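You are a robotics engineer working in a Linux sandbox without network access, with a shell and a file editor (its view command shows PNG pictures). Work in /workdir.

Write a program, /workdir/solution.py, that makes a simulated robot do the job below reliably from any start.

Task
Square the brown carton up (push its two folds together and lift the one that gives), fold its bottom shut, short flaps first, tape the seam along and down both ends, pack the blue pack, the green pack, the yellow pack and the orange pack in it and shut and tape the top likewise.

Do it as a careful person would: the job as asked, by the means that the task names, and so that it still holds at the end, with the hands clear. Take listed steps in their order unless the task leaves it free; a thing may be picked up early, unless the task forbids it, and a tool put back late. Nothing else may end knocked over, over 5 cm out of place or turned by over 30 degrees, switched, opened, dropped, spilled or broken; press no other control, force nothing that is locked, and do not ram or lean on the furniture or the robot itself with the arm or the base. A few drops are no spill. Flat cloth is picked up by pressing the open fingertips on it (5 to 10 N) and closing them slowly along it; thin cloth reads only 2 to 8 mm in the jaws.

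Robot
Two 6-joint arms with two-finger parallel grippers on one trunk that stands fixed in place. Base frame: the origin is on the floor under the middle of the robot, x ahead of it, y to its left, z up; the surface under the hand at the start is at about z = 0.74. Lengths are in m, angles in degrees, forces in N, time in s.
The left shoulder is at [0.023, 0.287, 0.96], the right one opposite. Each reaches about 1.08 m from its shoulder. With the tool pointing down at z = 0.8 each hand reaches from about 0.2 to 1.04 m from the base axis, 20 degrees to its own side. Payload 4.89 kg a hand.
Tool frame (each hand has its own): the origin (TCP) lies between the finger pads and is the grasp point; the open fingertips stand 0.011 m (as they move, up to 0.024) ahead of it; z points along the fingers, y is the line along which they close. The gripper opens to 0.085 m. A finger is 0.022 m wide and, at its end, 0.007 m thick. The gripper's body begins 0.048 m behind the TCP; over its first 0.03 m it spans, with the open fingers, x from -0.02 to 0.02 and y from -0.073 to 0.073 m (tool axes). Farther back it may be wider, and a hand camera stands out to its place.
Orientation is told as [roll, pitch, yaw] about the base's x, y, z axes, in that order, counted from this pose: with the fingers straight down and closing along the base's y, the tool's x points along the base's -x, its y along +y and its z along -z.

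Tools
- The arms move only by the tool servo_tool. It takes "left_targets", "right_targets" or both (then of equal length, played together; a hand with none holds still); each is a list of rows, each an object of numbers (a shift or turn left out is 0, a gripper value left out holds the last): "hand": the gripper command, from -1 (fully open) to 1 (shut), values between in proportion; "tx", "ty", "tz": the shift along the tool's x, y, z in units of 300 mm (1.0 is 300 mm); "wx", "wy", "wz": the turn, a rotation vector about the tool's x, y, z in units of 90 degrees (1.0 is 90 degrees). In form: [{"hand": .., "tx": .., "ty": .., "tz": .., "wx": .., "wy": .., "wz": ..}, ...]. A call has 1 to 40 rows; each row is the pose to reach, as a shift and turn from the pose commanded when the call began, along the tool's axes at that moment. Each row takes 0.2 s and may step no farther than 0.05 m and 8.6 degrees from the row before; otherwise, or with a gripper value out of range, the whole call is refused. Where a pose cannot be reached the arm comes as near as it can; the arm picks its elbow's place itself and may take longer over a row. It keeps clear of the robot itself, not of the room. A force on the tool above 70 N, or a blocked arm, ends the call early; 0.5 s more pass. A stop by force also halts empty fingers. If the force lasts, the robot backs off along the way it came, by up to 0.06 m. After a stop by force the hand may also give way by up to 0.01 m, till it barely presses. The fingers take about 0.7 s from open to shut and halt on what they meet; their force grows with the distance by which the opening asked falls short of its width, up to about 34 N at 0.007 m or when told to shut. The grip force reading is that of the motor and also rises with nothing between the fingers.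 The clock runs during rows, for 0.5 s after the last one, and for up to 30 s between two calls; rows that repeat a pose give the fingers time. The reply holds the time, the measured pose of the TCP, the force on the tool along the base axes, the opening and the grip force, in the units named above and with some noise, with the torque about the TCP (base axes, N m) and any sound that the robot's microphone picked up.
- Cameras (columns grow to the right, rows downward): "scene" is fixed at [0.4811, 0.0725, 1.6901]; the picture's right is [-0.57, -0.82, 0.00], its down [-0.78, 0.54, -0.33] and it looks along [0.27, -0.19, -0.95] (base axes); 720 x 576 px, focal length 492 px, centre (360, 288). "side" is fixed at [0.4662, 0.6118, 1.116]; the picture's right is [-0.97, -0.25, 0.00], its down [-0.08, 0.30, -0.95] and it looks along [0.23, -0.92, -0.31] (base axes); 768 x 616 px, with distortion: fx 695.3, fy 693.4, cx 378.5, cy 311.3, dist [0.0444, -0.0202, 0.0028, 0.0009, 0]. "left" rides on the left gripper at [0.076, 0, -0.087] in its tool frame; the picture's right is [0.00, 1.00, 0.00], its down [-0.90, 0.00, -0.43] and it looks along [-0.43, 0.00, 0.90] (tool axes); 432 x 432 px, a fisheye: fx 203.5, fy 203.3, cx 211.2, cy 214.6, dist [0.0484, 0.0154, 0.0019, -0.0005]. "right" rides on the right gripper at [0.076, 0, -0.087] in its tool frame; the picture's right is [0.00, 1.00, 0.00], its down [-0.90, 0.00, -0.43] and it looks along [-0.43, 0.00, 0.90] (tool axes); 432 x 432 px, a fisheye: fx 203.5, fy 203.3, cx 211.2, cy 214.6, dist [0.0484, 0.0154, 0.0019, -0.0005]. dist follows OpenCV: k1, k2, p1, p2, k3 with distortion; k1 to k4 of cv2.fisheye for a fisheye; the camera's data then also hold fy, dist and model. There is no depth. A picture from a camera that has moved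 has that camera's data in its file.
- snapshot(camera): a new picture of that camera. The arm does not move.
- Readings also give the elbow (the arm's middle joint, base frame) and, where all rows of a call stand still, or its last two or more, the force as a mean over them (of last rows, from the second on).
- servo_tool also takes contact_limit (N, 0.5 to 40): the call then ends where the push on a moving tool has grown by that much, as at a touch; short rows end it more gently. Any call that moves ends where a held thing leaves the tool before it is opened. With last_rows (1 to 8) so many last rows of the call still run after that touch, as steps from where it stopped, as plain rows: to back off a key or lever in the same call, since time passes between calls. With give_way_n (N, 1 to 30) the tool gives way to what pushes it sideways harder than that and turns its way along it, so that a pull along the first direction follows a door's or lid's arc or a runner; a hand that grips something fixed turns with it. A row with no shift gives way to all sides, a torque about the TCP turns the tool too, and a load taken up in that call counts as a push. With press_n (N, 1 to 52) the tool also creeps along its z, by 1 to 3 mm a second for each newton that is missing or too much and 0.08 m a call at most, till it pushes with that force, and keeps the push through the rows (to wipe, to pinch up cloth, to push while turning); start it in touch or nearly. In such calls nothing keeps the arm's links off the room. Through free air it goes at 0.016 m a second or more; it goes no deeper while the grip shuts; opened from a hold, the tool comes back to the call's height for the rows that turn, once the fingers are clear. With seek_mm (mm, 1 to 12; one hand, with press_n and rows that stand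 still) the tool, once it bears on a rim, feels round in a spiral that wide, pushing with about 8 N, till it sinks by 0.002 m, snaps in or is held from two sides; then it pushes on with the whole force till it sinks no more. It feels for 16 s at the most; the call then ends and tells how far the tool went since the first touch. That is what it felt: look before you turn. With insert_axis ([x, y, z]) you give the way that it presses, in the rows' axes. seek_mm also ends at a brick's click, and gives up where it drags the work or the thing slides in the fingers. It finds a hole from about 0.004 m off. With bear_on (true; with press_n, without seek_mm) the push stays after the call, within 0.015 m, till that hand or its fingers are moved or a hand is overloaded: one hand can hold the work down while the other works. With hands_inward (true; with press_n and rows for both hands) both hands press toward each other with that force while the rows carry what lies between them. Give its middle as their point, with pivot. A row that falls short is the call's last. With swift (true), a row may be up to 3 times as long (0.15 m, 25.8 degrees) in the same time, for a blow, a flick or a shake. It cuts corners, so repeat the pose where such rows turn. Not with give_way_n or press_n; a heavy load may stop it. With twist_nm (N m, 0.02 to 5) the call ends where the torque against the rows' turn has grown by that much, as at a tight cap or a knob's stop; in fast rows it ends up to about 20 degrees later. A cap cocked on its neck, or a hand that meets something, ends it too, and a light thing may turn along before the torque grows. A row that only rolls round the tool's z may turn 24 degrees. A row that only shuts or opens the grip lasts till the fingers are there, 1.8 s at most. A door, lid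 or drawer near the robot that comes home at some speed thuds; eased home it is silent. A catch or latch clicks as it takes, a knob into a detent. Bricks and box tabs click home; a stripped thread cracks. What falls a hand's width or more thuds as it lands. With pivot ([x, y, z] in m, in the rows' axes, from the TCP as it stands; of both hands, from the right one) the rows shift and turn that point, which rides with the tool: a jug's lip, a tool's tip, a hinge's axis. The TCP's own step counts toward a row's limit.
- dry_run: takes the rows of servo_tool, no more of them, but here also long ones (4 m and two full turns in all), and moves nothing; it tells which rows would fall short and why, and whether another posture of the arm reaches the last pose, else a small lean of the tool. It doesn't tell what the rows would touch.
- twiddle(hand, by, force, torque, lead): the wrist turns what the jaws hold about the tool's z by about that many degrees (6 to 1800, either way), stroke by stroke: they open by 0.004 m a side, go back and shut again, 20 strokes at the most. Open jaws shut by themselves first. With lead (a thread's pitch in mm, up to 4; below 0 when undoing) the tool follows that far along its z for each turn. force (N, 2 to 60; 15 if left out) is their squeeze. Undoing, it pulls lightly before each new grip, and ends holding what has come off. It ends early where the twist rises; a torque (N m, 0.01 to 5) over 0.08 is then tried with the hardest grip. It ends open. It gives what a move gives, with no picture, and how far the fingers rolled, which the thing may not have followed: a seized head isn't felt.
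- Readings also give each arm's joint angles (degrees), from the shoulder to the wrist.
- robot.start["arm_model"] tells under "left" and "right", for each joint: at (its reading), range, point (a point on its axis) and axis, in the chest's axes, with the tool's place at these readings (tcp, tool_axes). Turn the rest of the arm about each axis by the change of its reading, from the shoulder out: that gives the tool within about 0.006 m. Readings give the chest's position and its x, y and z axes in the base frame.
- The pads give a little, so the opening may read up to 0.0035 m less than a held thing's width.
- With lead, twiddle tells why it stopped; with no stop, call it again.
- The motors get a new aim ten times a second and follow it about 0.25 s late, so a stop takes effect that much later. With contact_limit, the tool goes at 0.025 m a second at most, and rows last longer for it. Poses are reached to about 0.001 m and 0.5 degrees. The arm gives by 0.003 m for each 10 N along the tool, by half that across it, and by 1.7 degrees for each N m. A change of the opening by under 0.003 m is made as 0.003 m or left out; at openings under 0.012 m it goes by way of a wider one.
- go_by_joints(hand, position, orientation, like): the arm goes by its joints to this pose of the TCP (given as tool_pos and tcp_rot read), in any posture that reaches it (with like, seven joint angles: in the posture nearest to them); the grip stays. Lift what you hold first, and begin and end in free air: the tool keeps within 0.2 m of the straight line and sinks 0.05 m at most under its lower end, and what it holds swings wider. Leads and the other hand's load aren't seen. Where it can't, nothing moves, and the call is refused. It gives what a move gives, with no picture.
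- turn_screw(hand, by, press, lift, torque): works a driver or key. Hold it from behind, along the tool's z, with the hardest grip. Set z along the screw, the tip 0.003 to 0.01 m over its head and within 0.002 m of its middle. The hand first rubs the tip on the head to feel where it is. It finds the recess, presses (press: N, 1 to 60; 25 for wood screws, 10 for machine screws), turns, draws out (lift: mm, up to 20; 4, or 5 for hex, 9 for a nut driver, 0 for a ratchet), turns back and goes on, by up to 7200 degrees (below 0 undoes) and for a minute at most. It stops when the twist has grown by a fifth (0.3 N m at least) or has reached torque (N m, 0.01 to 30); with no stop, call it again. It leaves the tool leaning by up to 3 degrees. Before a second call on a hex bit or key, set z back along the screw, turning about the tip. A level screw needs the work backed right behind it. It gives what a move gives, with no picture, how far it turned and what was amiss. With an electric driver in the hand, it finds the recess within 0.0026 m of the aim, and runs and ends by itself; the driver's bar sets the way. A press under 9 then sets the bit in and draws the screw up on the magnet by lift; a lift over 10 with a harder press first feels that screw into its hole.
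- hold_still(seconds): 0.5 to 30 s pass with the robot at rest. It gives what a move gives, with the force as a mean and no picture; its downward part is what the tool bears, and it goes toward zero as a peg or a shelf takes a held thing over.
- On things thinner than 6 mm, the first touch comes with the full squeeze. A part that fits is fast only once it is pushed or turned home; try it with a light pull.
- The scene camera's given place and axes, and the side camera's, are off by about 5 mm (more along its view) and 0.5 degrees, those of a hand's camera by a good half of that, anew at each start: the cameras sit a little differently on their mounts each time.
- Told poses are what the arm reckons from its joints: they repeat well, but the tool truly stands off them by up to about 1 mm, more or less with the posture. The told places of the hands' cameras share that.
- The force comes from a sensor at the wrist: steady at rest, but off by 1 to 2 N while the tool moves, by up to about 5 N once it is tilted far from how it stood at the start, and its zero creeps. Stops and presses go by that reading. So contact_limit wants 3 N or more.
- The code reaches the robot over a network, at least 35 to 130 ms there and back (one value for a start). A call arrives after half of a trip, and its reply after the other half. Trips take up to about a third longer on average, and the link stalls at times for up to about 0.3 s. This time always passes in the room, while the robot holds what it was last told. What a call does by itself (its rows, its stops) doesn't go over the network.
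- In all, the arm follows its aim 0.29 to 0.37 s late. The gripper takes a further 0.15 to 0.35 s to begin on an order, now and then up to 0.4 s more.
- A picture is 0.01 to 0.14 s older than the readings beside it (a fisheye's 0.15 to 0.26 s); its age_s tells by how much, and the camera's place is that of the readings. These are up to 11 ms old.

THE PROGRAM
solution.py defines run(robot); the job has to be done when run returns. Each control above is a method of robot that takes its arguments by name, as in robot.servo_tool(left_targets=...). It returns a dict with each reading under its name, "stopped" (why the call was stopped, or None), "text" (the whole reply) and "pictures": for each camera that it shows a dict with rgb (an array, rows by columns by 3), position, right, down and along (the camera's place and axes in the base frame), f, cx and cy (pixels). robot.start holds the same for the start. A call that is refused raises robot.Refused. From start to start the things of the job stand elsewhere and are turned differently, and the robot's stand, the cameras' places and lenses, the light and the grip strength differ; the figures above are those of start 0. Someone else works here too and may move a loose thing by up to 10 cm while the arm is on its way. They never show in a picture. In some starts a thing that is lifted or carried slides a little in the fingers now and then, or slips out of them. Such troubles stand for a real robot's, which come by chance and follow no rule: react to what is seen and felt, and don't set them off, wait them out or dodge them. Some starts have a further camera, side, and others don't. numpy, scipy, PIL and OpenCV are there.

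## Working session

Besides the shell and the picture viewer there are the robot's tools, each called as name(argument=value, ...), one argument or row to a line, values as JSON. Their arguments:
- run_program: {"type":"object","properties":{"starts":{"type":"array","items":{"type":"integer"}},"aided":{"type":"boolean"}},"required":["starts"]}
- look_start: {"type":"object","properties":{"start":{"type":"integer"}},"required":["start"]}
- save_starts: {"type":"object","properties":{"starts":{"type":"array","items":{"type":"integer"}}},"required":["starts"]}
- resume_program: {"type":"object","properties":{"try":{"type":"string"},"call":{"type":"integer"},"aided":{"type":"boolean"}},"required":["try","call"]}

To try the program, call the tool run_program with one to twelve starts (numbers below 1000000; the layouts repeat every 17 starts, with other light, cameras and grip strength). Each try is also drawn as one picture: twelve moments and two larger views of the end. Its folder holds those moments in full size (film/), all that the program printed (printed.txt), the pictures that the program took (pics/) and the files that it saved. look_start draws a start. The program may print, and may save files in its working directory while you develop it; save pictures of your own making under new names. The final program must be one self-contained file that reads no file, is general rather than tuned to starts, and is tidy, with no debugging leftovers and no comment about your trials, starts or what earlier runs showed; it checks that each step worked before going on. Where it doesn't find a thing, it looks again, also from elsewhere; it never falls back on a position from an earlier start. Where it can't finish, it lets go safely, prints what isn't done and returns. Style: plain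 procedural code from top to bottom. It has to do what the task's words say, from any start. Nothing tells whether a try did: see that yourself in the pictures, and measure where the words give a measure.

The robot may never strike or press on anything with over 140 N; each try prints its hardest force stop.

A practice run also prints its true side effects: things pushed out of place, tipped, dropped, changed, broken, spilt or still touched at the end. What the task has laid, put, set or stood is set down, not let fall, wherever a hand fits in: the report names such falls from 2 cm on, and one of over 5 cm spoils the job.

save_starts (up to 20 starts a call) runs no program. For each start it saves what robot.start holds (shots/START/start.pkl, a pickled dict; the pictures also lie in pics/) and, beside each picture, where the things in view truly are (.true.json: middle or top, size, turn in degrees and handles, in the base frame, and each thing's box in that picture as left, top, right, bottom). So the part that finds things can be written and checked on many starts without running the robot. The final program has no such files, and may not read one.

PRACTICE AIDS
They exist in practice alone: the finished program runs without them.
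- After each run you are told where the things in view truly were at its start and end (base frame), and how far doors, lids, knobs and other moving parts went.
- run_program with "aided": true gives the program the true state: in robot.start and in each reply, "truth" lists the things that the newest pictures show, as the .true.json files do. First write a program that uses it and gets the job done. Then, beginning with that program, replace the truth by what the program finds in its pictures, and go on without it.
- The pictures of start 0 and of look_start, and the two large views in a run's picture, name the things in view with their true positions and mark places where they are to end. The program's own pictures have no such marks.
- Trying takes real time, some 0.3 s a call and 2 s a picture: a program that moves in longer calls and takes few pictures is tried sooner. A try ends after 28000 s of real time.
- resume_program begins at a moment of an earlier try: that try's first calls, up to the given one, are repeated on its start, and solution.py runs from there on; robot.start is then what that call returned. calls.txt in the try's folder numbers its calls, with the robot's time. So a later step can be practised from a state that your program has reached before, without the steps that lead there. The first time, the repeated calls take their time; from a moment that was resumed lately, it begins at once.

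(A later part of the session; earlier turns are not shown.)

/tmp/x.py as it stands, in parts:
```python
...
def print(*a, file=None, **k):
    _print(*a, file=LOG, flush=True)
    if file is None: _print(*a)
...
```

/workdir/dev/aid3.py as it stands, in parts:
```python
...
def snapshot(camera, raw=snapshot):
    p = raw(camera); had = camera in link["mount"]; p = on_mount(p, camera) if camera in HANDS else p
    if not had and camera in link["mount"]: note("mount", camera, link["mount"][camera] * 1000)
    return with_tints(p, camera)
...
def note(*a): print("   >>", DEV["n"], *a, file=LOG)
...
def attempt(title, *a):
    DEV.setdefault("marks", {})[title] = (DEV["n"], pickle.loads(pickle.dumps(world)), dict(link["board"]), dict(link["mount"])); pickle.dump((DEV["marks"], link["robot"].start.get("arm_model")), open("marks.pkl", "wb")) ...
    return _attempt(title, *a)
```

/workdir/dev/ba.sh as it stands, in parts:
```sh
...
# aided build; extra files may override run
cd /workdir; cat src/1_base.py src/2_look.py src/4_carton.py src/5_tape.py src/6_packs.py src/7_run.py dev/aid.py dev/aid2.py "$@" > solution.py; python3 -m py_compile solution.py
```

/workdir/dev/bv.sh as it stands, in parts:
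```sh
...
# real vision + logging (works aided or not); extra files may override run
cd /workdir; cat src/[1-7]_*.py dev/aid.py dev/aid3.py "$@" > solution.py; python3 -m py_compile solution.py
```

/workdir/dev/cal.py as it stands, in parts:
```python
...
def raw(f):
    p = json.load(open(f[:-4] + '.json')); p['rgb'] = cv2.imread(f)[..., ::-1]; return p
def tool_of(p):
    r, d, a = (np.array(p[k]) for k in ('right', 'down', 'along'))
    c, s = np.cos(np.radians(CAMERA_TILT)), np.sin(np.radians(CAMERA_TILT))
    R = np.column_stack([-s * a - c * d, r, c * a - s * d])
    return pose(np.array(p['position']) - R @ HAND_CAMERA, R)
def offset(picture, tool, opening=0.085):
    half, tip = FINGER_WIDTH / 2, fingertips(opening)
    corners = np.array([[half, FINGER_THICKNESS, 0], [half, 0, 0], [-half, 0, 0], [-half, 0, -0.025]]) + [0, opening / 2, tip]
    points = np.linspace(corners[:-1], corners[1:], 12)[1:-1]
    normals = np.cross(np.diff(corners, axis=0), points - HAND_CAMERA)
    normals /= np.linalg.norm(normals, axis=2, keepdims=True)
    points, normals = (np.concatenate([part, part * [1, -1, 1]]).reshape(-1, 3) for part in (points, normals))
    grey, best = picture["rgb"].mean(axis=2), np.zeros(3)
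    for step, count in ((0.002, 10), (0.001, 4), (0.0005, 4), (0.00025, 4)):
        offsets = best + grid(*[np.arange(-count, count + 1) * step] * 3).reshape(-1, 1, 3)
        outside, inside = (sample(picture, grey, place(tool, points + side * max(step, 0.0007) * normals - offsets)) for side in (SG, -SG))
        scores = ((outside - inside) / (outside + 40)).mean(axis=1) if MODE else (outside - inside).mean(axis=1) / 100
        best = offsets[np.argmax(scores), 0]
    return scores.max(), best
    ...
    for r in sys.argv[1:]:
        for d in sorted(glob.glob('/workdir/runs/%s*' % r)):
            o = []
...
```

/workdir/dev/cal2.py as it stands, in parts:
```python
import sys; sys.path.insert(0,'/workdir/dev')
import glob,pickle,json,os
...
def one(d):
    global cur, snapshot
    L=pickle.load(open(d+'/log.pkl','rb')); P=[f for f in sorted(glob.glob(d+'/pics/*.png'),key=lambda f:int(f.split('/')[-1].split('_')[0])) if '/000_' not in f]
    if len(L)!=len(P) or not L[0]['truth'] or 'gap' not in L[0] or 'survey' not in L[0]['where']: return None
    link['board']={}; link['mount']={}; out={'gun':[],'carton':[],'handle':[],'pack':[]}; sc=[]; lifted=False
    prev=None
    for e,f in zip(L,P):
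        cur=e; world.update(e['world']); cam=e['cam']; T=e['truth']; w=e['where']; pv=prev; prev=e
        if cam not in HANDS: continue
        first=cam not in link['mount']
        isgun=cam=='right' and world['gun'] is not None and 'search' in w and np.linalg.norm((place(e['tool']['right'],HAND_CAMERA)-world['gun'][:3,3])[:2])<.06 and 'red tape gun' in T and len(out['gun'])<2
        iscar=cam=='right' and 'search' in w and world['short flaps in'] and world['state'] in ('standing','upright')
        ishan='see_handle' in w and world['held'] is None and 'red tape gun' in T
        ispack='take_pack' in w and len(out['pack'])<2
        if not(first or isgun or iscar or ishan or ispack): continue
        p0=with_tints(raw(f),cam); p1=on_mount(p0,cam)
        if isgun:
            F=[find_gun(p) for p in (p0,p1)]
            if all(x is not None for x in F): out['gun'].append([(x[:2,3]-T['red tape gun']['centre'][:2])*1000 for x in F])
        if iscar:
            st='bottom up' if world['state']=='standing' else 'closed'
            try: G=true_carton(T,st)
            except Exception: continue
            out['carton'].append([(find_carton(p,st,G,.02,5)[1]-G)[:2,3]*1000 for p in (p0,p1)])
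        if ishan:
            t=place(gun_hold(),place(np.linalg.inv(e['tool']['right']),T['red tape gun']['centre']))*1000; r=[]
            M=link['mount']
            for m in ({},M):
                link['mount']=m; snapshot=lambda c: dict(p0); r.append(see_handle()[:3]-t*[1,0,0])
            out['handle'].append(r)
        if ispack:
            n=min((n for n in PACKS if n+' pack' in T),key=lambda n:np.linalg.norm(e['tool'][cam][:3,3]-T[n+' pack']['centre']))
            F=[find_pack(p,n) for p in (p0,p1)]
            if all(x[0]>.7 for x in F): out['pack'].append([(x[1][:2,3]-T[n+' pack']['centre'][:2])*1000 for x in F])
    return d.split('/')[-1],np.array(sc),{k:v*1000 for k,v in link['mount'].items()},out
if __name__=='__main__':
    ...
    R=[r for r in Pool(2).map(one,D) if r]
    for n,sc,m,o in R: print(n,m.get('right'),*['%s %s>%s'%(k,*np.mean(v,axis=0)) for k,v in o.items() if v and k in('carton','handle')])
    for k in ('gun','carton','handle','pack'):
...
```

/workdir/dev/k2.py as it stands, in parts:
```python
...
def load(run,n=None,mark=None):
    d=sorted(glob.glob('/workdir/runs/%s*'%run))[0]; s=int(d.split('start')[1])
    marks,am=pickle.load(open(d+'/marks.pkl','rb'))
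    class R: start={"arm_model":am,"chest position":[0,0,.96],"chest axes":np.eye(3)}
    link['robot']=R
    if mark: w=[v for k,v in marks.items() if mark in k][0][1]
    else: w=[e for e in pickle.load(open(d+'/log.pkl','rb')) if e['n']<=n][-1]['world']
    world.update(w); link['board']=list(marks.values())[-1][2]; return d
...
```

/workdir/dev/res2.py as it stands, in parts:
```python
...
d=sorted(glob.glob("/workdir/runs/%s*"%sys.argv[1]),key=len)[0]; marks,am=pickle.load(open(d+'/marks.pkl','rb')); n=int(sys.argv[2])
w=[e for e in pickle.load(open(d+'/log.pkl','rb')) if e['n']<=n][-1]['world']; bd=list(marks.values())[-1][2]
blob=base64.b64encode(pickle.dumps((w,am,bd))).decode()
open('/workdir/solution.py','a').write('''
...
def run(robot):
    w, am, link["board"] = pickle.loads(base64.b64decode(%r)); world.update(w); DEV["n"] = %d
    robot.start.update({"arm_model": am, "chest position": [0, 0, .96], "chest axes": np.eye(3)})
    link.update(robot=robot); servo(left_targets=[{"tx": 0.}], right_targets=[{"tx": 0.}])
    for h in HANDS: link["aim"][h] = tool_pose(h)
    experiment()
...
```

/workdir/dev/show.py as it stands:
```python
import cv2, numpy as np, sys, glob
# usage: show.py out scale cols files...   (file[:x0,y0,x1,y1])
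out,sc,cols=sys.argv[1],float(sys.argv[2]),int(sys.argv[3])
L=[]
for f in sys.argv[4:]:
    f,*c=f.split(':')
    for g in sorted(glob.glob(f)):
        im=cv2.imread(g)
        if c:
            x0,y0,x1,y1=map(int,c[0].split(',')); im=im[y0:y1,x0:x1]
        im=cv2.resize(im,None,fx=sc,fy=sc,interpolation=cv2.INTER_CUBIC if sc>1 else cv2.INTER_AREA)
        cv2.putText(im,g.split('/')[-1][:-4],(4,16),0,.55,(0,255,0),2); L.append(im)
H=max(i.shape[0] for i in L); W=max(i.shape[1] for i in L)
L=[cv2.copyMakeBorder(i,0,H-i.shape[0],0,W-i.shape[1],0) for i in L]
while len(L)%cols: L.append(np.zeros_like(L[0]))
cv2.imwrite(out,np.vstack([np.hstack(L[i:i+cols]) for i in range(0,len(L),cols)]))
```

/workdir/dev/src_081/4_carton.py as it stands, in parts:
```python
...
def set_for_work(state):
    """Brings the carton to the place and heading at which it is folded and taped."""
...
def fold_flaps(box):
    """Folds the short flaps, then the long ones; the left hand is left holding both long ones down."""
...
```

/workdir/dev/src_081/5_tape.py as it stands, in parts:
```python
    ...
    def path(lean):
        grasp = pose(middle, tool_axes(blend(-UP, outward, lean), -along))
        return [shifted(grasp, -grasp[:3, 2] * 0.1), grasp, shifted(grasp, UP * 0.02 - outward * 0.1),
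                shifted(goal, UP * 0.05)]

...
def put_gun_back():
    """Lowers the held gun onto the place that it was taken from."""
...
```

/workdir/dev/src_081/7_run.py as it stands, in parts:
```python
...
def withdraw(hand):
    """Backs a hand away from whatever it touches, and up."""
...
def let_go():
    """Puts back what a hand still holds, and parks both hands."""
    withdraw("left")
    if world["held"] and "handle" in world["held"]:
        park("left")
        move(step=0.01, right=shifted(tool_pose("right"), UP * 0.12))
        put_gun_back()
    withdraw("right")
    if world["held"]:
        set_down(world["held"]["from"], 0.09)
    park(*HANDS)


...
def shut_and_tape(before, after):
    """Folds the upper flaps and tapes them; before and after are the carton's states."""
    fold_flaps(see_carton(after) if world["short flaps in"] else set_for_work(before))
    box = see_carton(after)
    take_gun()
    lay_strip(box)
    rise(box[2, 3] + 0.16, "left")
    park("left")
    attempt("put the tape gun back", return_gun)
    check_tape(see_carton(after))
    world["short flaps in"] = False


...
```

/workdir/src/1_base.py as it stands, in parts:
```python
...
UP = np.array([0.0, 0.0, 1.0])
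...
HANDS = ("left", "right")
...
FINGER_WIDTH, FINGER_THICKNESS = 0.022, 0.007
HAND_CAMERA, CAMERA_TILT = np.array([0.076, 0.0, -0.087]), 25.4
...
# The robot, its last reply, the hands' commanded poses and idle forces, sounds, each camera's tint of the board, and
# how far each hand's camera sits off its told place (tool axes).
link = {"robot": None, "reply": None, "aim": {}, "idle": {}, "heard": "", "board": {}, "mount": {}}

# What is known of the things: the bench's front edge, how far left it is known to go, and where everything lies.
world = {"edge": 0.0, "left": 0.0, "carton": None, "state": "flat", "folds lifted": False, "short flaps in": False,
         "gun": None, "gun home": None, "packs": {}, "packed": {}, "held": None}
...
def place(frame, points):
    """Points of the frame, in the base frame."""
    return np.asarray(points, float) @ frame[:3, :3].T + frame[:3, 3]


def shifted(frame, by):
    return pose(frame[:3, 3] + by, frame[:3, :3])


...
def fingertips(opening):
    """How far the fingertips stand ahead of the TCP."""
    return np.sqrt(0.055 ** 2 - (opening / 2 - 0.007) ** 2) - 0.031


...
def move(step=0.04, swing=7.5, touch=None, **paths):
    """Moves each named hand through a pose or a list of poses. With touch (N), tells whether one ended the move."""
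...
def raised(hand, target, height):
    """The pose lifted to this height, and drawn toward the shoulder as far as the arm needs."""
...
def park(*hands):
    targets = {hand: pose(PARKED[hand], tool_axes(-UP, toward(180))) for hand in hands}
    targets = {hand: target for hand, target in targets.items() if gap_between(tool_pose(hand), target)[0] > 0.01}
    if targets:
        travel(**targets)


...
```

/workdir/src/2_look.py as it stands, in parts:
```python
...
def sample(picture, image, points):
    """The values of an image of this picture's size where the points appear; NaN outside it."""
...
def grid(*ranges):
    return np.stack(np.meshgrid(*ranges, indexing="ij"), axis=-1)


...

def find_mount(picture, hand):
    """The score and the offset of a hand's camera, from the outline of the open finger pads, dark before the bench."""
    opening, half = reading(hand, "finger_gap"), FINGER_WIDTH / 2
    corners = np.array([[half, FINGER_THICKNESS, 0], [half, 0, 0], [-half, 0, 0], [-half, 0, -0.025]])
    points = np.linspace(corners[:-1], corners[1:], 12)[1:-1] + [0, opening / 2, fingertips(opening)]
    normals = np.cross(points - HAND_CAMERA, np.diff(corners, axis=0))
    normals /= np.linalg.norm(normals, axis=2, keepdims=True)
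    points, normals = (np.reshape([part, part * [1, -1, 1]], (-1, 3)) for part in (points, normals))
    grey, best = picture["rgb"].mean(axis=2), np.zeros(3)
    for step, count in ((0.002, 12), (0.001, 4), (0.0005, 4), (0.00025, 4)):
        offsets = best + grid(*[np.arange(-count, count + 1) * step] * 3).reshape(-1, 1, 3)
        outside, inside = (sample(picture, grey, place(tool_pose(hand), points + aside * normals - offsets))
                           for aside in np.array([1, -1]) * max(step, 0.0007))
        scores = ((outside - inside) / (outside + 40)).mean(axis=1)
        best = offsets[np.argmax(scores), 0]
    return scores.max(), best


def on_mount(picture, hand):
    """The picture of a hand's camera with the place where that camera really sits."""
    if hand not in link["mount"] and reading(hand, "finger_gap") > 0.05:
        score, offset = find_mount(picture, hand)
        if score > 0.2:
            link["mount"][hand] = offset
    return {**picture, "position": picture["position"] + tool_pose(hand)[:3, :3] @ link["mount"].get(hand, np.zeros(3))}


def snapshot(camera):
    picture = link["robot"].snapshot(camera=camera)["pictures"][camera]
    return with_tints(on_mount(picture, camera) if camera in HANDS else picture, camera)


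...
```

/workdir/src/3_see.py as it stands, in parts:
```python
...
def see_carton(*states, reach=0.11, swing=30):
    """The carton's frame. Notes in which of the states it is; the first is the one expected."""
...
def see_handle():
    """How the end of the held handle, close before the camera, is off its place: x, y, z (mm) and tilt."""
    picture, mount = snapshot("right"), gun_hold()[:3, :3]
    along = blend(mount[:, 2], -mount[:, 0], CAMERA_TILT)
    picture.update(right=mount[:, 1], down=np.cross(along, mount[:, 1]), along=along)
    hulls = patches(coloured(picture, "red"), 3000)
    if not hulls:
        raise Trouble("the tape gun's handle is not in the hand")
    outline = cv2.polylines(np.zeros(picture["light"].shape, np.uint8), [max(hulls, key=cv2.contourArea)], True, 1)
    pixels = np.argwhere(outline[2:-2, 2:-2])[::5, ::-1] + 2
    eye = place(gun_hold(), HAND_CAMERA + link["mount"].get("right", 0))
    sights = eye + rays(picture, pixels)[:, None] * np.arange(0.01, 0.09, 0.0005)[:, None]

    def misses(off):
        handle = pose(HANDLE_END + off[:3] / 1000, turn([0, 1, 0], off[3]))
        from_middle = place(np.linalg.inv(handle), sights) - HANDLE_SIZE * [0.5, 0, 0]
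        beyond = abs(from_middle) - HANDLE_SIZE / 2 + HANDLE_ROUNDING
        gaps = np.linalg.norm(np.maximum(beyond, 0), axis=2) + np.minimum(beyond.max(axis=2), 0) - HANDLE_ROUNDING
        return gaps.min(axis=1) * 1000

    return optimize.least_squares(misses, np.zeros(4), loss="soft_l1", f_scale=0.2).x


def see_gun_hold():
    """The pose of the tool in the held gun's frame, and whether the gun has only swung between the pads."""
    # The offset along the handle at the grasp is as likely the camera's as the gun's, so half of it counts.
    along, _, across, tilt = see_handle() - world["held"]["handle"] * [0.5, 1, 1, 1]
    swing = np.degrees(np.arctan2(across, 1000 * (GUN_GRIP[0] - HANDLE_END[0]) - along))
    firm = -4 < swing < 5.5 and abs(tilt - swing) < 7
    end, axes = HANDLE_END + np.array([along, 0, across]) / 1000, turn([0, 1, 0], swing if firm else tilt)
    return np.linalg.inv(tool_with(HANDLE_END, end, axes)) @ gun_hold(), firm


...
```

View /tmp/a.png

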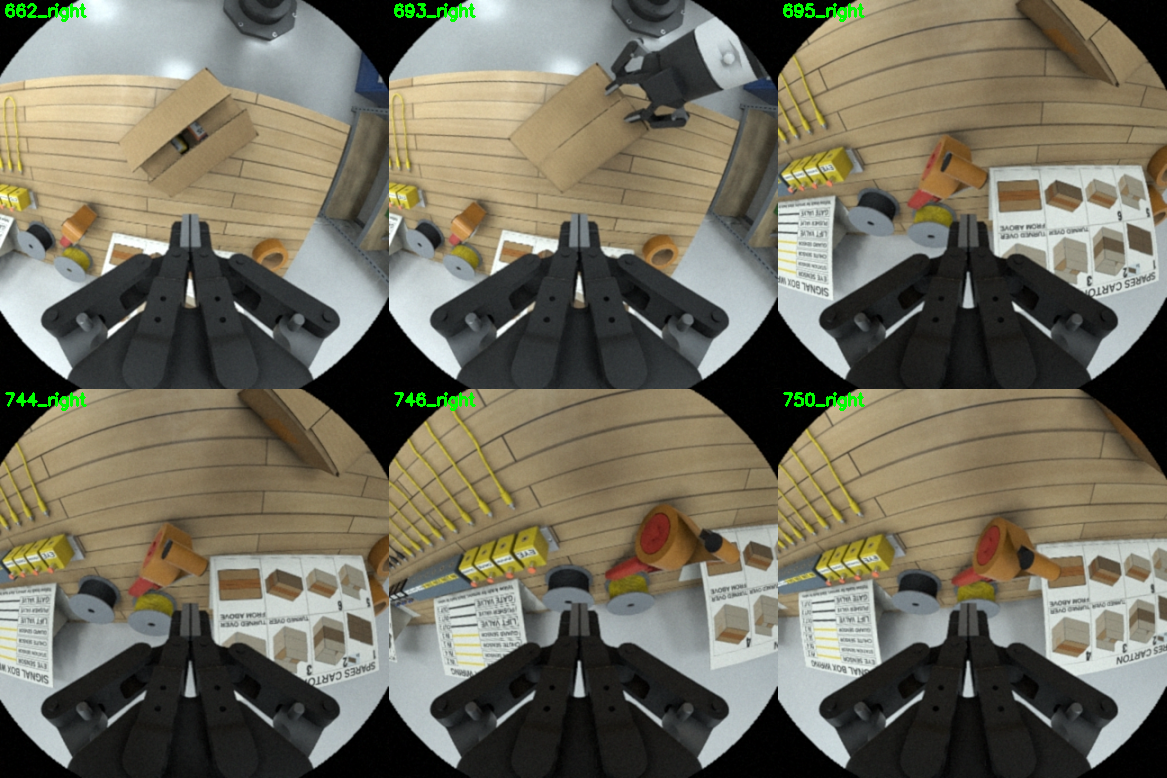

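```bash
cd /workdir; python3 - <<'EOF'
p='src/3_see.py'; s=open(p).read()
s=s.replace('''    # The offset along the handle at the grasp is as likely the camera's as the gun's, so half of it counts.
    along, _, across, tilt = see_handle() - world["held"]["handle"] * [0.5, 1, 1, 1]
''','''    # At the grasp, the bench and the pads leave the handle free only along its length.
    along, _, across, tilt = see_handle() - world["held"]["handle"] * [0, 1, 1, 1]
''')
open(p,'w').write(s)
p='src/2_look.py'; s=open(p).read()
s=s.replace("if score > 0.2:\n            link","if score > 0.18:\n            link")
open(p,'w').write(s)
p='src/7_run.py'; s=open(p).read()
s=s.replace('''    withdraw("left")
    if world["held"] and "handle" in world["held"]:
        park("left")
        move(step=0.01, right=shifted(tool_pose("right"), UP * 0.12))
        put_gun_back()
    withdraw("right")
''','''    if world["held"] and "handle" in world["held"]:
        move(step=0.01, right=raised("right", tool_pose("right"), min(tool_pose("right")[2, 3] + 0.12, 1.25)))
        withdraw("left")
        park("left")
        put_gun_back()
    withdraw("left")
    withdraw("right")
''')
s=s.replace('''    fold_flaps(see_carton(after) if world["short flaps in"] else set_for_work(before))
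''','''    fold_flaps(set_for_work(after if world["short flaps in"] else before))
''')
open(p,'w').write(s)
p='dev/res2.py'; s=open(p).read()
s=s.replace("bd=list(marks.values())[-1][2]","bd=list(marks.values())[-1][2]; mt=(list(marks.values())[-1]+({},))[3]").replace("(w,am,bd)","(w,am,bd,mt)").replace('w, am, link["board"] =','w, am, link["board"], link["mount"] =')
open(p,'w').write(s)
EOF
cat > dev/cal3.py <<'EOF'
import sys; sys.path.insert(0,'/workdir/dev')
a=open('/workdir/dev/cal.py').read(); exec(a[:a.index('def offset')])
cur={}
def tool_pose(h): return cur['t']
def reading(h,n): return .085
def one(d):
    o=[]
    for h in HANDS:
        F=[f for f in sorted(glob.glob(d+'/pics/0[0-2]*_%s.png'%h)) if '/000_' not in f][:2]; R=[]
        for f in F:
            p=raw(f); cur['t']=tool_of(p); R.append(find_mount(p,h))
        o.append((R[0][0],abs(R[0][1]-R[-1][1]).max()*1000,np.linalg.norm(R[0][1])*1000))
    return o
from multiprocessing import Pool
D=[d for r in sys.argv[1:] for d in sorted(glob.glob('/workdir/runs/%s*'%r))]
A=np.array(Pool(2).map(one,D)); print(len(D),'score min',A[...,0].min(0)*100,'disagree max',A[...,1].max(0),'mean',A[...,1].mean(0),'size',np.sort(A[...,2].ravel())[-12:])
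print([(D[i][-8:],A[i].round(2).tolist()) for i in np.argsort(-A[...,1].max(1))[:3]])
EOF
export OMP_NUM_THREADS=1; time python3 dev/cal3.py 048 049 059 071 081; bash dev/bv.sh; awk 'length>120' src/*.py
```

```text
53 score min [21.5 28.2] disagree max [20.   2.3] mean [1.5 0.8] size [ 7.8  8.   8.   8.3  8.3  8.8  9.   9.5 12.  12.4 14.8 18.5]
[('start108', [[0.35, 20.0, 3.06], [0.36, 0.0, 4.01]]), ('start123', [[0.3, 14.75, 18.46], [0.29, 0.5, 5.3]]), ('start140', [[0.31, 14.25, 12.44], [0.3, 0.75, 2.93]])]
real	0m58.388s
user	1m37.880s
sys	0m6.329s
```

run_program(
  starts=[147,146],
  aided=true,
)

```text
start 147: the program ran to its end; ended at 912 s after 439 calls; force stops 0; side effects: none; picture: runs/083_start147/film.png
truly, at the start (base frame, m): brown carton middle [0.769, -0.21, 0.742], turned -101.0 degrees; blue pack middle [0.629, -0.029, 0.757], turned -148.0 degrees; brown carton inside top [0.728, -0.202, 0.818], turned -101.0 degrees; green pack middle [0.636, 0.111, 0.755], turned -91.0 degrees; yellow pack middle [0.835, 0.087, 0.753], turned -82.0 degrees; orange pack middle [0.77, -0.042, 0.754], turned -166.0 degrees; brown carton back bottom flap middle [0.656, -0.341, 0.751], turned to 0.0 degrees (shut 90.0, open 0.0); brown carton right bottom flap middle [0.654, -0.372, 0.744], turned to -0.0 degrees (shut 90.0, open 0.0); brown carton back wall middle [0.741, -0.357, 0.751], turned to 178.0 degrees (shut 90.0, open 0.0); brown carton back top flap middle [0.826, -0.374, 0.751], turned to 0.0 degrees (shut 90.0, open 0.0); brown carton front bottom flap middle [0.684, -0.194, 0.742], turned to 0.0 degrees (shut 90.0, open 0.0); brown carton left bottom flap middle [0.694, -0.165, 0.748], turned to 0.0 degrees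 (shut 90.0, open 0.0); red tape gun middle [0.812, -0.602, 0.769], turned 8.0 degrees; brown carton left wall middle [0.775, -0.181, 0.748], turned to 2.0 degrees (shut 90.0, open 0.0); brown carton front top flap middle [0.854, -0.226, 0.742], turned to 0.0 degrees (shut 90.0, open 0.0); brown carton left top flap middle [0.856, -0.196, 0.748], turned to 0.0 degrees (shut 90.0, open 0.0)
truly, at the end (base frame, m): brown carton middle [0.763, -0.185, 0.79], turned -45.0 degrees; blue pack middle [0.676, -0.206, 0.764], turned -45.0 degrees; brown carton inside top [0.709, -0.239, 0.748], turned -45.0 degrees; green pack middle [0.748, -0.276, 0.762], turned 135.0 degrees; yellow pack middle [0.748, -0.278, 0.79], turned 135.0 degrees; orange pack middle [0.678, -0.206, 0.795], turned -45.0 degrees; brown carton back top flap middle [0.684, -0.27, 0.838], turned to 90.0 degrees (shut 90.0, open 0.0)
truly, parts that move: brown carton back bottom flap turns from 90 (shut) to 0 (open) degrees: 0 at the start, 0 to 90.4 on the way, 90 at the end; brown carton right bottom flap turns from 90 (shut) to 0 (open) degrees: -0 at the start, -0 to 93.5 on the way, 89.7 at the end; brown carton back wall turns from 90 (shut) to 0 (open) degrees: 178 at the start, 45 to 178 on the way, 91.7 at the end; brown carton back top flap turns from 90 (shut) to 0 (open) degrees: 0 at the start, -1.3 to 90.3 on the way, 90 at the end; brown carton front bottom flap turns from 90 (shut) to 0 (open) degrees: 0 at the start, 0 to 90.3 on the way, 90 at the end; brown carton left bottom flap turns from 90 (shut) to 0 (open) degrees: 0 at the start, 0 to 93.1 on the way, 89.7 at the end; brown carton left wall turns from 90 (shut) to 0 (open) degrees: 2 at the start, 2 to 135.1 on the way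, 88.3 at the end; brown carton front top flap turns from 90 (shut) to 0 (open) degrees: 0 at the start, -0.1 to 90.4 on the way, 90.2 at the end
The carton is packed, shut and taped.

start 146: the program ran to its end; ended at 1562 s after 760 calls; force stops 0; side effects: none; picture: runs/083_start146/film.png
truly, at the start (base frame, m): brown carton middle [0.827, -0.314, 0.742], turned -66.0 degrees; blue pack middle [0.8, -0.103, 0.757], turned -9.0 degrees; brown carton inside top [0.788, -0.331, 0.818], turned -66.0 degrees; green pack middle [0.933, -0.106, 0.755], turned -156.0 degrees; yellow pack middle [0.885, 0.009, 0.753], turned 160.0 degrees; orange pack middle [0.776, -0.011, 0.754], turned 52.0 degrees; brown carton left bottom flap middle [0.739, -0.32, 0.748], turned to 0.0 degrees (shut 90.0, open 0.0); brown carton front bottom flap middle [0.748, -0.349, 0.742], turned to 0.0 degrees (shut 90.0, open 0.0); brown carton back bottom flap middle [0.808, -0.486, 0.751], turned to 0.0 degrees (shut 90.0, open 0.0)
truly, at the end (base frame, m): brown carton middle [0.871, -0.257, 0.79], turned -46.0 degrees; blue pack middle [0.781, -0.276, 0.764], turned 135.0 degrees; brown carton inside top [0.816, -0.31, 0.748], turned -46.0 degrees; green pack middle [0.852, -0.348, 0.762], turned 135.0 degrees; yellow pack middle [0.85, -0.345, 0.79], turned 135.0 degrees; orange pack middle [0.782, -0.277, 0.795], turned 135.0 degrees
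truly, parts that move: brown carton left bottom flap turns from 90 (shut) to 0 (open) degrees: 0 at the start, 0 to 93.2 on the way, 89.7 at the end; brown carton front bottom flap turns from 90 (shut) to 0 (open) degrees: 0 at the start, 0 to 90.3 on the way, 90 at the end; brown carton back bottom flap turns from 90 (shut) to 0 (open) degrees: 0 at the start, 0 to 90.4 on the way, 90 at the end; brown carton left wall turns from 90 (shut) to 0 (open) degrees: 2 at the start, 2 to 135.1 on the way, 88 at the end; brown carton left top flap turns from 90 (shut) to 0 (open) degrees: 0 at the start, 0 to 90.6 on the way, 88.5 at the end; brown carton front top flap turns from 90 (shut) to 0 (open) degrees: 0 at the start, 0 to 90.3 on the way, 52.5 at the end; brown carton back wall turns from 90 (shut) to 0 (open) degrees: 178 at the start, 45 to 178 on the way, 92 at the end; brown carton right bottom flap turns from 90 (shut) to 0 (open) degrees: -0 at the start, -0 to 95.5 on the way, 89.7 at the end
Trying to put the tape gun back: the tape gun has slipped out of the fingers.
Trying to pack the orange pack: the orange pack is not between the fingers.
Trying to shut and tape its top: the tape gun has slipped out of the fingers.
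Trying to shut and tape its top: a pose is out of reach.
Trying to shut and tape its top: a pose is out of reach.
Trying to shut and tape its top: a pose is out of reach.
Trying to shut and tape its top: a pose is out of reach.
Trying to shut and tape its top: a pose is out of reach.
Trying to put the tape gun back: a pose is out of reach.
Trying to put the tape gun back: a pose is out of reach.
Trying to put the tape gun back: a pose is out of reach.
Trying to put the tape gun back: a pose is out of reach.
Trying to put the tape gun back: a pose is out of reach.
Trying to put the tape gun back: a pose is out of reach.
Not done: shut and tape its top; put the tape gun back.
```

```bash
cd /workdir; for r in 049_start108 059_start123 071_start140; do ls runs/$r/pics/0[0-2]*_left.png | grep -v /000_ | head -2; done > /tmp/l; cat /tmp/l | tr '\n' ' '; python3 dev/show.py /tmp/a.png 1.5 3 $(sed 's/$/:80,180,350,350/' /tmp/l); grep -n "slipped" runs/083_start146/moves.txt; n=$(grep -n "its top: the tape gun has slipped" runs/083_start146/moves.txt | cut -d: -f1); sed -n "$((n-6)),$((n+2))p" runs/083_start146/moves.txt | cut -c1-230; n=$(grep -n "back: the tape gun has slipped" runs/083_start146/moves.txt | cut -d: -f1); sed -n "$((n-3)),$((n+1))p" runs/083_start146/moves.txt | cut -c1-230; python3 - <<'EOF'
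import pickle
L=pickle.load(open('runs/083_start146/log.pkl','rb'))
G=[(e['n'],e['truth']['red tape gun']) for e in L if 'red tape gun' in e['truth']]
print(G[0]); print(G[-1]); print(L[-1]['world']['edge'])
EOF
python3 dev/show.py /tmp/b.png 1.3 1 runs/083_start146/film/11*:200,0,720,400
```

```text
runs/049_start108/pics/020_left.png runs/049_start108/pics/022_left.png runs/059_start123/pics/018_left.png runs/059_start123/pics/020_left.png runs/071_start140/pics/020_left.png runs/071_start140/pics/022_left.png 221:Trying to put the tape gun back: the tape gun has slipped out of the fingers.
508:Trying to shut and tape its top: the tape gun has slipped out of the fingers.
452 t964 close_on_handle:1186 lift_gun:1238 take_gun:1273 | l [0.7425, -0.2438, 0.8615] F[-3.9, 1.9, 18.5] g0.0516 r [0.8632, -0.6558, 0.7723] F[-0.4, -1.2, 0.0] g0.0651 
453 t965 grip:306 close_on_handle:1188 lift_gun:1238 | l [0.7425, -0.2438, 0.8615] F[-3.7, 1.5, 18.3] g0.0516 r [0.8635, -0.6553, 0.7725] F[0.5, -0.4, 0.4] g0.0219 
   >> 454 handle [ 2.9 -0.5  0.1  1.1] (array([ 3.5,  1.6, -0.6]), 0) roller [469. -93. -22.]
455 t967 lift_gun:1247 take_gun:1273 shut_and_tape:1612 | l [0.7426, -0.2438, 0.8615] F[-4.2, 2.0, 18.3] g0.0516 r [0.8629, -0.6552, 0.8019] F[0.2, -0.7, -4.2] g0.0219 
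456 t969 rise:341 lift_gun:1248 take_gun:1273 | l [0.7426, -0.2438, 0.8615] F[-4.0, 2.3, 18.9] g0.0516 r [0.8631, -0.6549, 0.97] F[0.3, 0.0, -3.8] g0.0219 
   >> 457 handle [ 2.9 -0.3  1.4  2. ] (array([ 3. ,  1. , -2.2]), 1) roller [468. -94. 171.]
Trying to shut and tape its top: the tape gun has slipped out of the fingers.
458 t976 withdraw:1577 let_go:1588 attempt:1600 | l [0.7326, -0.2327, 0.8915] F[-3.4, 2.4, 2.2] g0.0504 r [0.9441, -0.4454, 1.0991] F[-0.1, -1.7, 0.2] g0.0000 
459 t978 withdraw:1578 let_go:1588 attempt:1600 | l [0.7331, -0.2337, 1.0464] F[-3.0, 2.4, 1.9] g0.0501 r [0.9442, -0.4455, 1.099] F[-0.8, -1.6, 0.0] g0.0000 
197 t356 rise:341 shut_and_tape:1614 attempt:1601 | l [0.8101, -0.2167, 1.0233] F[-3.1, 2.9, 1.2] g0.0000 r [0.6244, -0.1176, 1.1603] F[0.1, -1.1, -4.5] g0.0219 
198 t362 travel:329 park:349 shut_and_tape:1615 | l [0.4017, 0.4511, 1.1003] F[0.0, -0.4, 0.7] g0.0000 r [0.6245, -0.1175, 1.1602] F[-0.4, -1.0, -3.8] g0.0219 
== 198 put the tape gun back
Trying to put the tape gun back: the tape gun has slipped out of the fingers.
199 t369 withdraw:1577 let_go:1589 attempt:1600 | l [0.4019, 0.4507, 1.1004] F[-0.3, -0.4, 0.9] g0.0000 r [0.8477, -0.6525, 1.0257] F[0.5, -1.7, -0.2] g0.0000 
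(9, {'name': 'red tape gun', 'centre': [0.935, -0.642, 0.769], 'size': [0.307, 0.125, 0.058], 'yaw': -6.0, 'tilt': 0, 'foot_top_z': [0.74, 0.798], 'handles': [[0.84, -0.65, 0.769]]})
(752, {'name': 'red tape gun', 'centre': [1.174, -0.597, 0.769], 'size': [0.307, 0.125, 0.058], 'yaw': 116.0, 'tilt': 0, 'foot_top_z': [0.74, 0.798], 'handles': [[1.23, -0.674, 0.769]]})
0.7000000000000003
```

View /tmp/a.png

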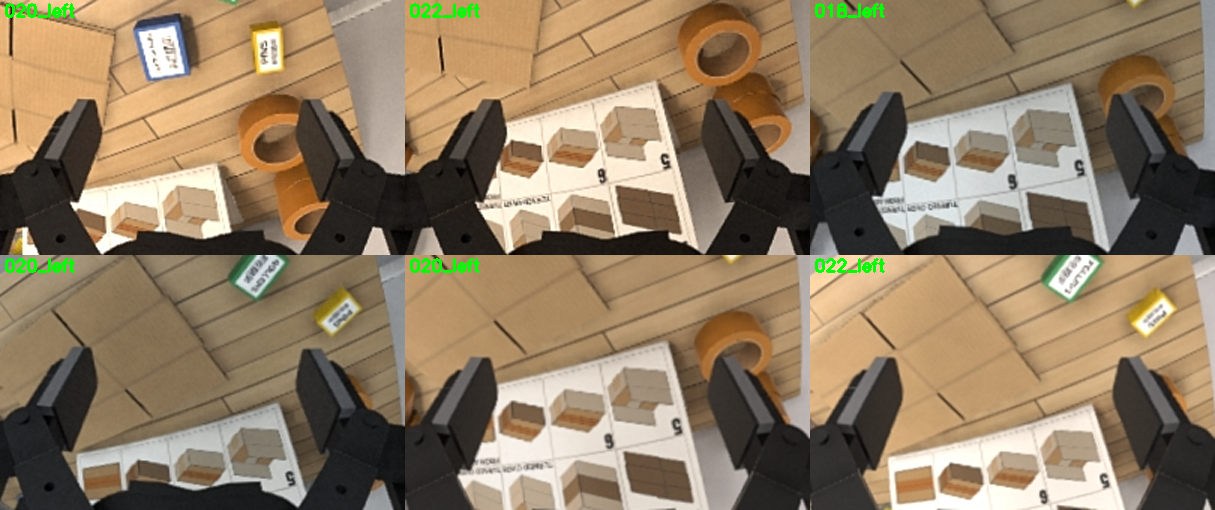

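View /tmp/b.png

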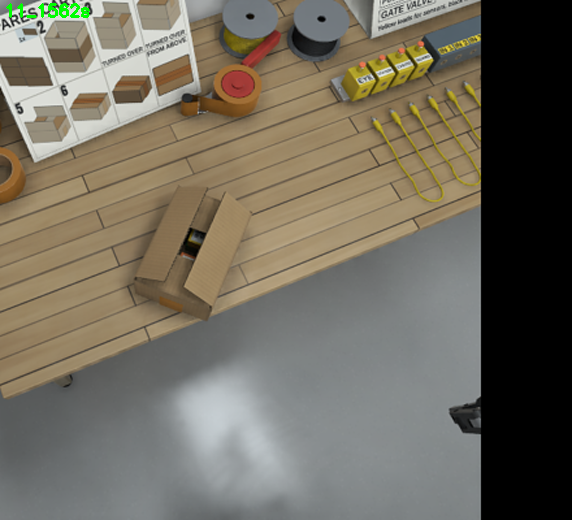

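```bash
cd /workdir
python3 - <<'EOF'
p='src/2_look.py'; s=open(p).read()
a=s.index('def find_mount'); b=s.index('def on_mount')
s=s[:a]+'''def find_mount(picture, hand):
    """The score and the offset of a hand's camera, from the outline of the open finger pads, dark before the bench."""
    opening, half = reading(hand, "finger_gap"), FINGER_WIDTH / 2
    corners = np.array([[half, FINGER_THICKNESS, 0], [half, 0, 0], [-half, 0, 0], [-half, 0, -0.025]])
    points = np.linspace(corners[:-1], corners[1:], 12)[1:-1] + [0, opening / 2, fingertips(opening)]
    normals = np.cross(points - HAND_CAMERA, np.diff(corners, axis=0))
    normals /= np.linalg.norm(normals, axis=2, keepdims=True)
    points, normals = (np.concatenate([part, part * [1, -1, 1]], axis=1) for part in (points, normals))
    grey, best = picture["rgb"].mean(axis=2), np.zeros(3)
    for step, count in ((0.002, 10), (0.001, 4), (0.0005, 4), (0.00025, 4)):
        offsets = best + grid(*[np.arange(-count, count + 1) * step] * 3).reshape(-1, 1, 1, 3)
        outside, inside = (sample(picture, grey, place(tool_pose(hand), points + aside * normals - offsets))
                           for aside in np.array([1, -1]) * max(step, 0.0007))
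        edges = ((outside - inside) / (outside + 40)).mean(axis=1)
        scores = np.log1p(np.maximum(edges, 0) / 0.05).mean(axis=1)
        best = offsets[np.argmax(scores), 0, 0]
    return scores.max(), best


'''+s[b:]
open(p,'w').write(s)
s=open('dev/cal3.py').read()
s=s.replace("0[0-2]*_%s.png'%h)) if '/000_' not in f][:2]","0[0-2]*_%s.png'%h))][:3 if h=='left' else 5]").replace("o.append((R[0][0],abs(R[0][1]-R[-1][1]).max()*1000,np.linalg.norm(R[0][1])*1000))","O=np.array([r[1] for r in R])*1000; o.append((min(r[0] for r in R),abs(O-np.median(O,axis=0)).max(),np.linalg.norm(O[1]),np.argmax(abs(O-np.median(O,axis=0)).max(1))))").replace("[:3]])","[:6]])")
open('dev/cal3.py','w').write(s)
EOF
export OMP_NUM_THREADS=1; time python3 dev/cal3.py 048 049 059 071 081
```

```text
53 score min [155.2 150.6] disagree max [20.2  4. ] mean [0.9 0.8] size [ 6.8  7.6  7.8  8.   8.   8.3  8.4  9.1  9.6  9.7 12.3 15.1]
[('start108', [[1.84, 20.25, 3.06, 2.0], [2.0, 0.0, 4.01, 0.0]]), ('start104', [[1.86, 0.25, 5.58, 0.0], [1.51, 4.0, 6.35, 3.0]]), ('start124', [[1.55, 3.25, 4.97, 1.0], [1.66, 0.75, 3.11, 1.0]]), ('start121', [[1.69, 0.25, 5.72, 0.0], [1.63, 3.25, 3.25, 3.0]]), ('start122', [[2.08, 0.0, 4.19, 0.0], [1.78, 2.75, 3.79, 2.0]]), ('start138', [[2.01, 0.25, 3.51, 1.0], [1.74, 2.25, 2.8, 3.0]])]
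real	1m16.227s
user	2m8.543s
sys	0m8.574s
```

```bash
cd /workdir; cat > dev/cal4.py <<'EOF'
import sys; sys.path.insert(0,'/workdir/dev')
a=open('/workdir/dev/cal.py').read(); exec(a[:a.index('def offset')])
def tool_pose(h): return T
def reading(h,n): return .085
out=[]
for f in sys.argv[1:]:
    p=raw(f); T=tool_of(p); s,o=find_mount(p,'x'); print(f[-28:],round(s,2),o*1000)
    im=cv2.resize(cv2.imread(f),None,fx=4,fy=4,interpolation=cv2.INTER_CUBIC)
    half=.011; C=np.array([[half,.007,0],[half,0,0],[-half,0,0],[-half,0,-.025]])+[0,.0425,fingertips(.085)]
    cols,rows=np.meshgrid(np.arange(432.),np.arange(432.))
    for m in (1,-1):
        P=place(T,C*[1,m,1]-o); px=np.column_stack([sample(p,cols,P),sample(p,rows,P)])
        cv2.polylines(im,[((px+.5)*4).astype(np.int32)],False,(0,255,0),1)
    out.append(im[880:1360,380:1340])
cv2.imwrite('/tmp/a.png',cv2.resize(np.vstack(out),None,fx=.75,fy=.75))
EOF
python3 dev/cal4.py runs/049_start108/pics/022_left.png $(ls runs/048_start104/pics/0[0-2]*_right.png | sed -n 4p); python3 dev/cal4.py runs/049_start108/pics/020_left.png $(ls runs/048_start104/pics/0[0-2]*_right.png | sed -n 2p);  python3 dev/cal4.py runs/049_start108/pics/022_left.png $(ls runs/048_start104/pics/0[0-2]*_right.png | sed -n 4p) >/dev/null
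```

```text
9_start108/pics/022_left.png 1.84 [ 17.5   7.2 -21.5]
_start104/pics/011_right.png 1.51 [-1.2 -3.   0.8]
9_start108/pics/020_left.png 2.05 [ 2.8 -0.5 -1.2]
_start104/pics/006_right.png 1.86 [ 1.8 -3.5  5. ]
```

View /tmp/a.png

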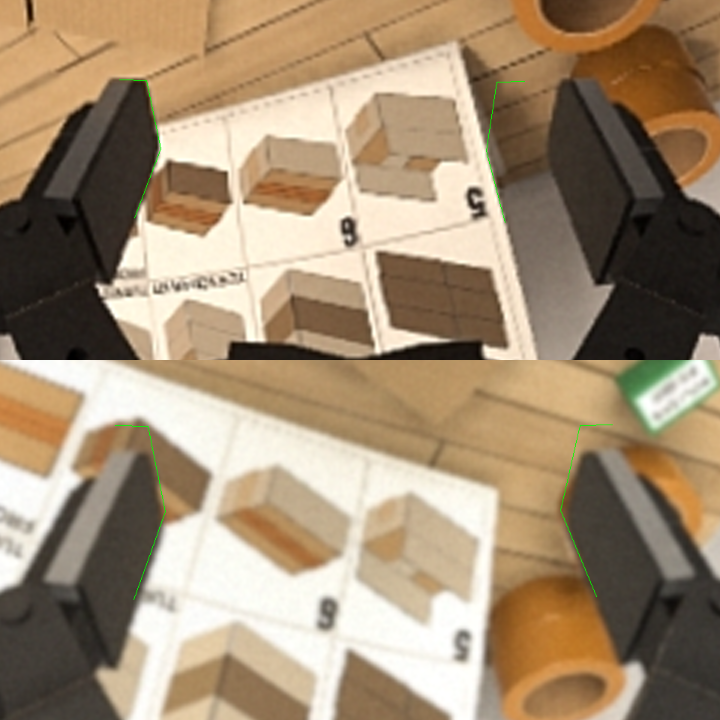

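```bash
cd /workdir; python3 - <<'EOF'
p='src/2_look.py'; s=open(p).read()
s=s.replace('''    grey, best = picture["rgb"].mean(axis=2), np.zeros(3)
''','''    grey, best = picture["rgb"].mean(axis=2), np.zeros(3)
    grey = np.minimum(grey, np.percentile(grey, 65))
''')
s=s.replace('''    """The score and the offset of a hand's camera, from the outline of the open finger pads, dark before the bench."""''','''    """How far a hand's camera sits off its told place (tool axes), from the dark outline of the open finger pads."""''')
s=s.replace('''        edges = ((outside - inside) / (outside + 40)).mean(axis=1)
        scores = np.log1p(np.maximum(edges, 0) / 0.05).mean(axis=1)
        best = offsets[np.argmax(scores), 0, 0]
    return scores.max(), best
''','''        edges = ((outside - inside) / (outside + 40)).mean(axis=1)
        best = offsets[np.argmax(np.log1p(np.maximum(edges, 0) / 0.05).sum(axis=1)), 0, 0]
    return best
''')
a=s.index('def on_mount'); b=s.index('def snapshot')
s=s[:a]+'''def mount_offset(hand):
    return np.median(link["mounts"][hand] or [np.zeros(3)], axis=0)


def on_mount(picture, hand):
    """The picture of a hand's camera with the place where that camera really sits, as its first few pictures show."""
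    if len(link["mounts"][hand]) < 5 and reading(hand, "finger_gap") > 0.06:
        link["mounts"][hand].append(find_mount(picture, hand))
    return {**picture, "position": picture["position"] + tool_pose(hand)[:3, :3] @ mount_offset(hand)}


'''+s[b:]
open(p,'w').write(s)
p='src/3_see.py'; s=open(p).read()
s=s.replace('link["mount"].get("right", 0)','mount_offset("right")'); open(p,'w').write(s)
p='src/1_base.py'; s=open(p).read()
s=s.replace('''# how far each hand's camera sits off its told place (tool axes).
link = {"robot": None, "reply": None, "aim": {}, "idle": {}, "heard": "", "board": {}, "mount": {}}
''','''# the measurements of where the hands' cameras sit.
link = {"robot": None, "reply": None, "aim": {}, "idle": {}, "heard": "", "board": {},
        "mounts": {"left": [], "right": []}}
'''); open(p,'w').write(s)
p='dev/aid3.py'; s=open(p).read()
s=s.replace('had = camera in link["mount"]','had = len(link["mounts"].get(camera, []))').replace('if not had and camera in link["mount"]: note("mount", camera, link["mount"][camera] * 1000)','if had < len(link["mounts"].get(camera, [])): note("mount", camera, link["mounts"][camera][-1] * 1000)').replace('dict(link["mount"])','pickle.loads(pickle.dumps(link["mounts"]))'); open(p,'w').write(s)
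p='dev/res2.py'; s=open(p).read()
s=s.replace('link["mount"]','link["mounts"]').replace("+({},))[3]","+({},))[3]; mt={h:(mt[h] if isinstance(mt.get(h),list) else [mt.get(h,[0,0,0])]*5) for h in ('left','right')}"); open(p,'w').write(s)
s=open('dev/cal3.py').read()
s=s.replace("R.append(find_mount(p,h))","R.append((1,find_mount(p,h)))"); open('dev/cal3.py','w').write(s)
s=open('dev/cal2.py').read()
s=s.replace("link['mount']={}","link['mounts']={'left':[],'right':[]}").replace("first=cam not in link['mount']","first=len(link['mounts'][cam])<5 and e['gap'][cam]>.06").replace("M=link['mount']","M=link['mounts']").replace("for m in ({},M)","for m in ({'right':[]},M)").replace("link['mount']=m","link['mounts']=m").replace("{k:v*1000 for k,v in link['mount'].items()}","{k:mount_offset(k)*1000 for k in HANDS}").replace("for n,sc,m,o in R: print","for n,sc,m,o in R[-1:]: print"); open('dev/cal2.py','w').write(s)
EOF
export OMP_NUM_THREADS=1; python3 dev/cal3.py 048 049 059 071 081;  python3 dev/cal2.py 046 047 058 072 079_start[28] 079_start1[236] 082
```

```text
53 score min [100. 100.] disagree max [3.3 3.5] mean [0.5 0.9] size [ 7.   7.8  7.9  8.   8.2  8.3  8.7  9.1  9.6  9.7 12.2 15.4]
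[('start104', [[1.0, 0.25, 5.88, 0.0], [1.0, 3.5, 6.35, 3.0]]), ('start124', [[1.0, 3.25, 4.97, 1.0], [1.0, 0.5, 3.29, 0.0]]), ('start115', [[1.0, 0.25, 5.62, 0.0], [1.0, 2.75, 2.3, 3.0]]), ('start122', [[1.0, 0.25, 4.4, 1.0], [1.0, 2.5, 3.79, 2.0]]), ('start119', [[1.0, 0.25, 5.34, 1.0], [1.0, 2.25, 5.48, 3.0]]), ('start153', [[1.0, 0.25, 6.11, 0.0], [1.0, 2.25, 2.86, 4.0]])]
082_start147 [-6.2 -1.2 12. ] carton [-10.5  -1.5]>[-2.3 -2.3] handle [-13.9   2.2   3.6]>[-1.   0.9 -0.4]
gun 43 mean [-0.7 -2.7] [-1.5 -2. ] sd [2.2 2.5] [1.2 1.4] max [5.3 8.5] [4.2 5.7]
carton 50 mean [-1.1 -0.9] [-1.3 -0.3] sd [3.3 2.4] [1.9 1.8] max [10.5  7. ] [7.5 7.7]
handle 60 mean [-1.7 -0.3  1.6] [0.  0.4 0.3] sd [5.  1.9 2.3] [0.7 0.6 0.8] max [14.2  3.6  6.3] [2.2 1.5 2.9]
pack 40 mean [-0.   0.1] [-0.2  0.3] sd [2.7 2.9] [1.9 1.6] max [6.2 4.9] [4.3 3.8]
```

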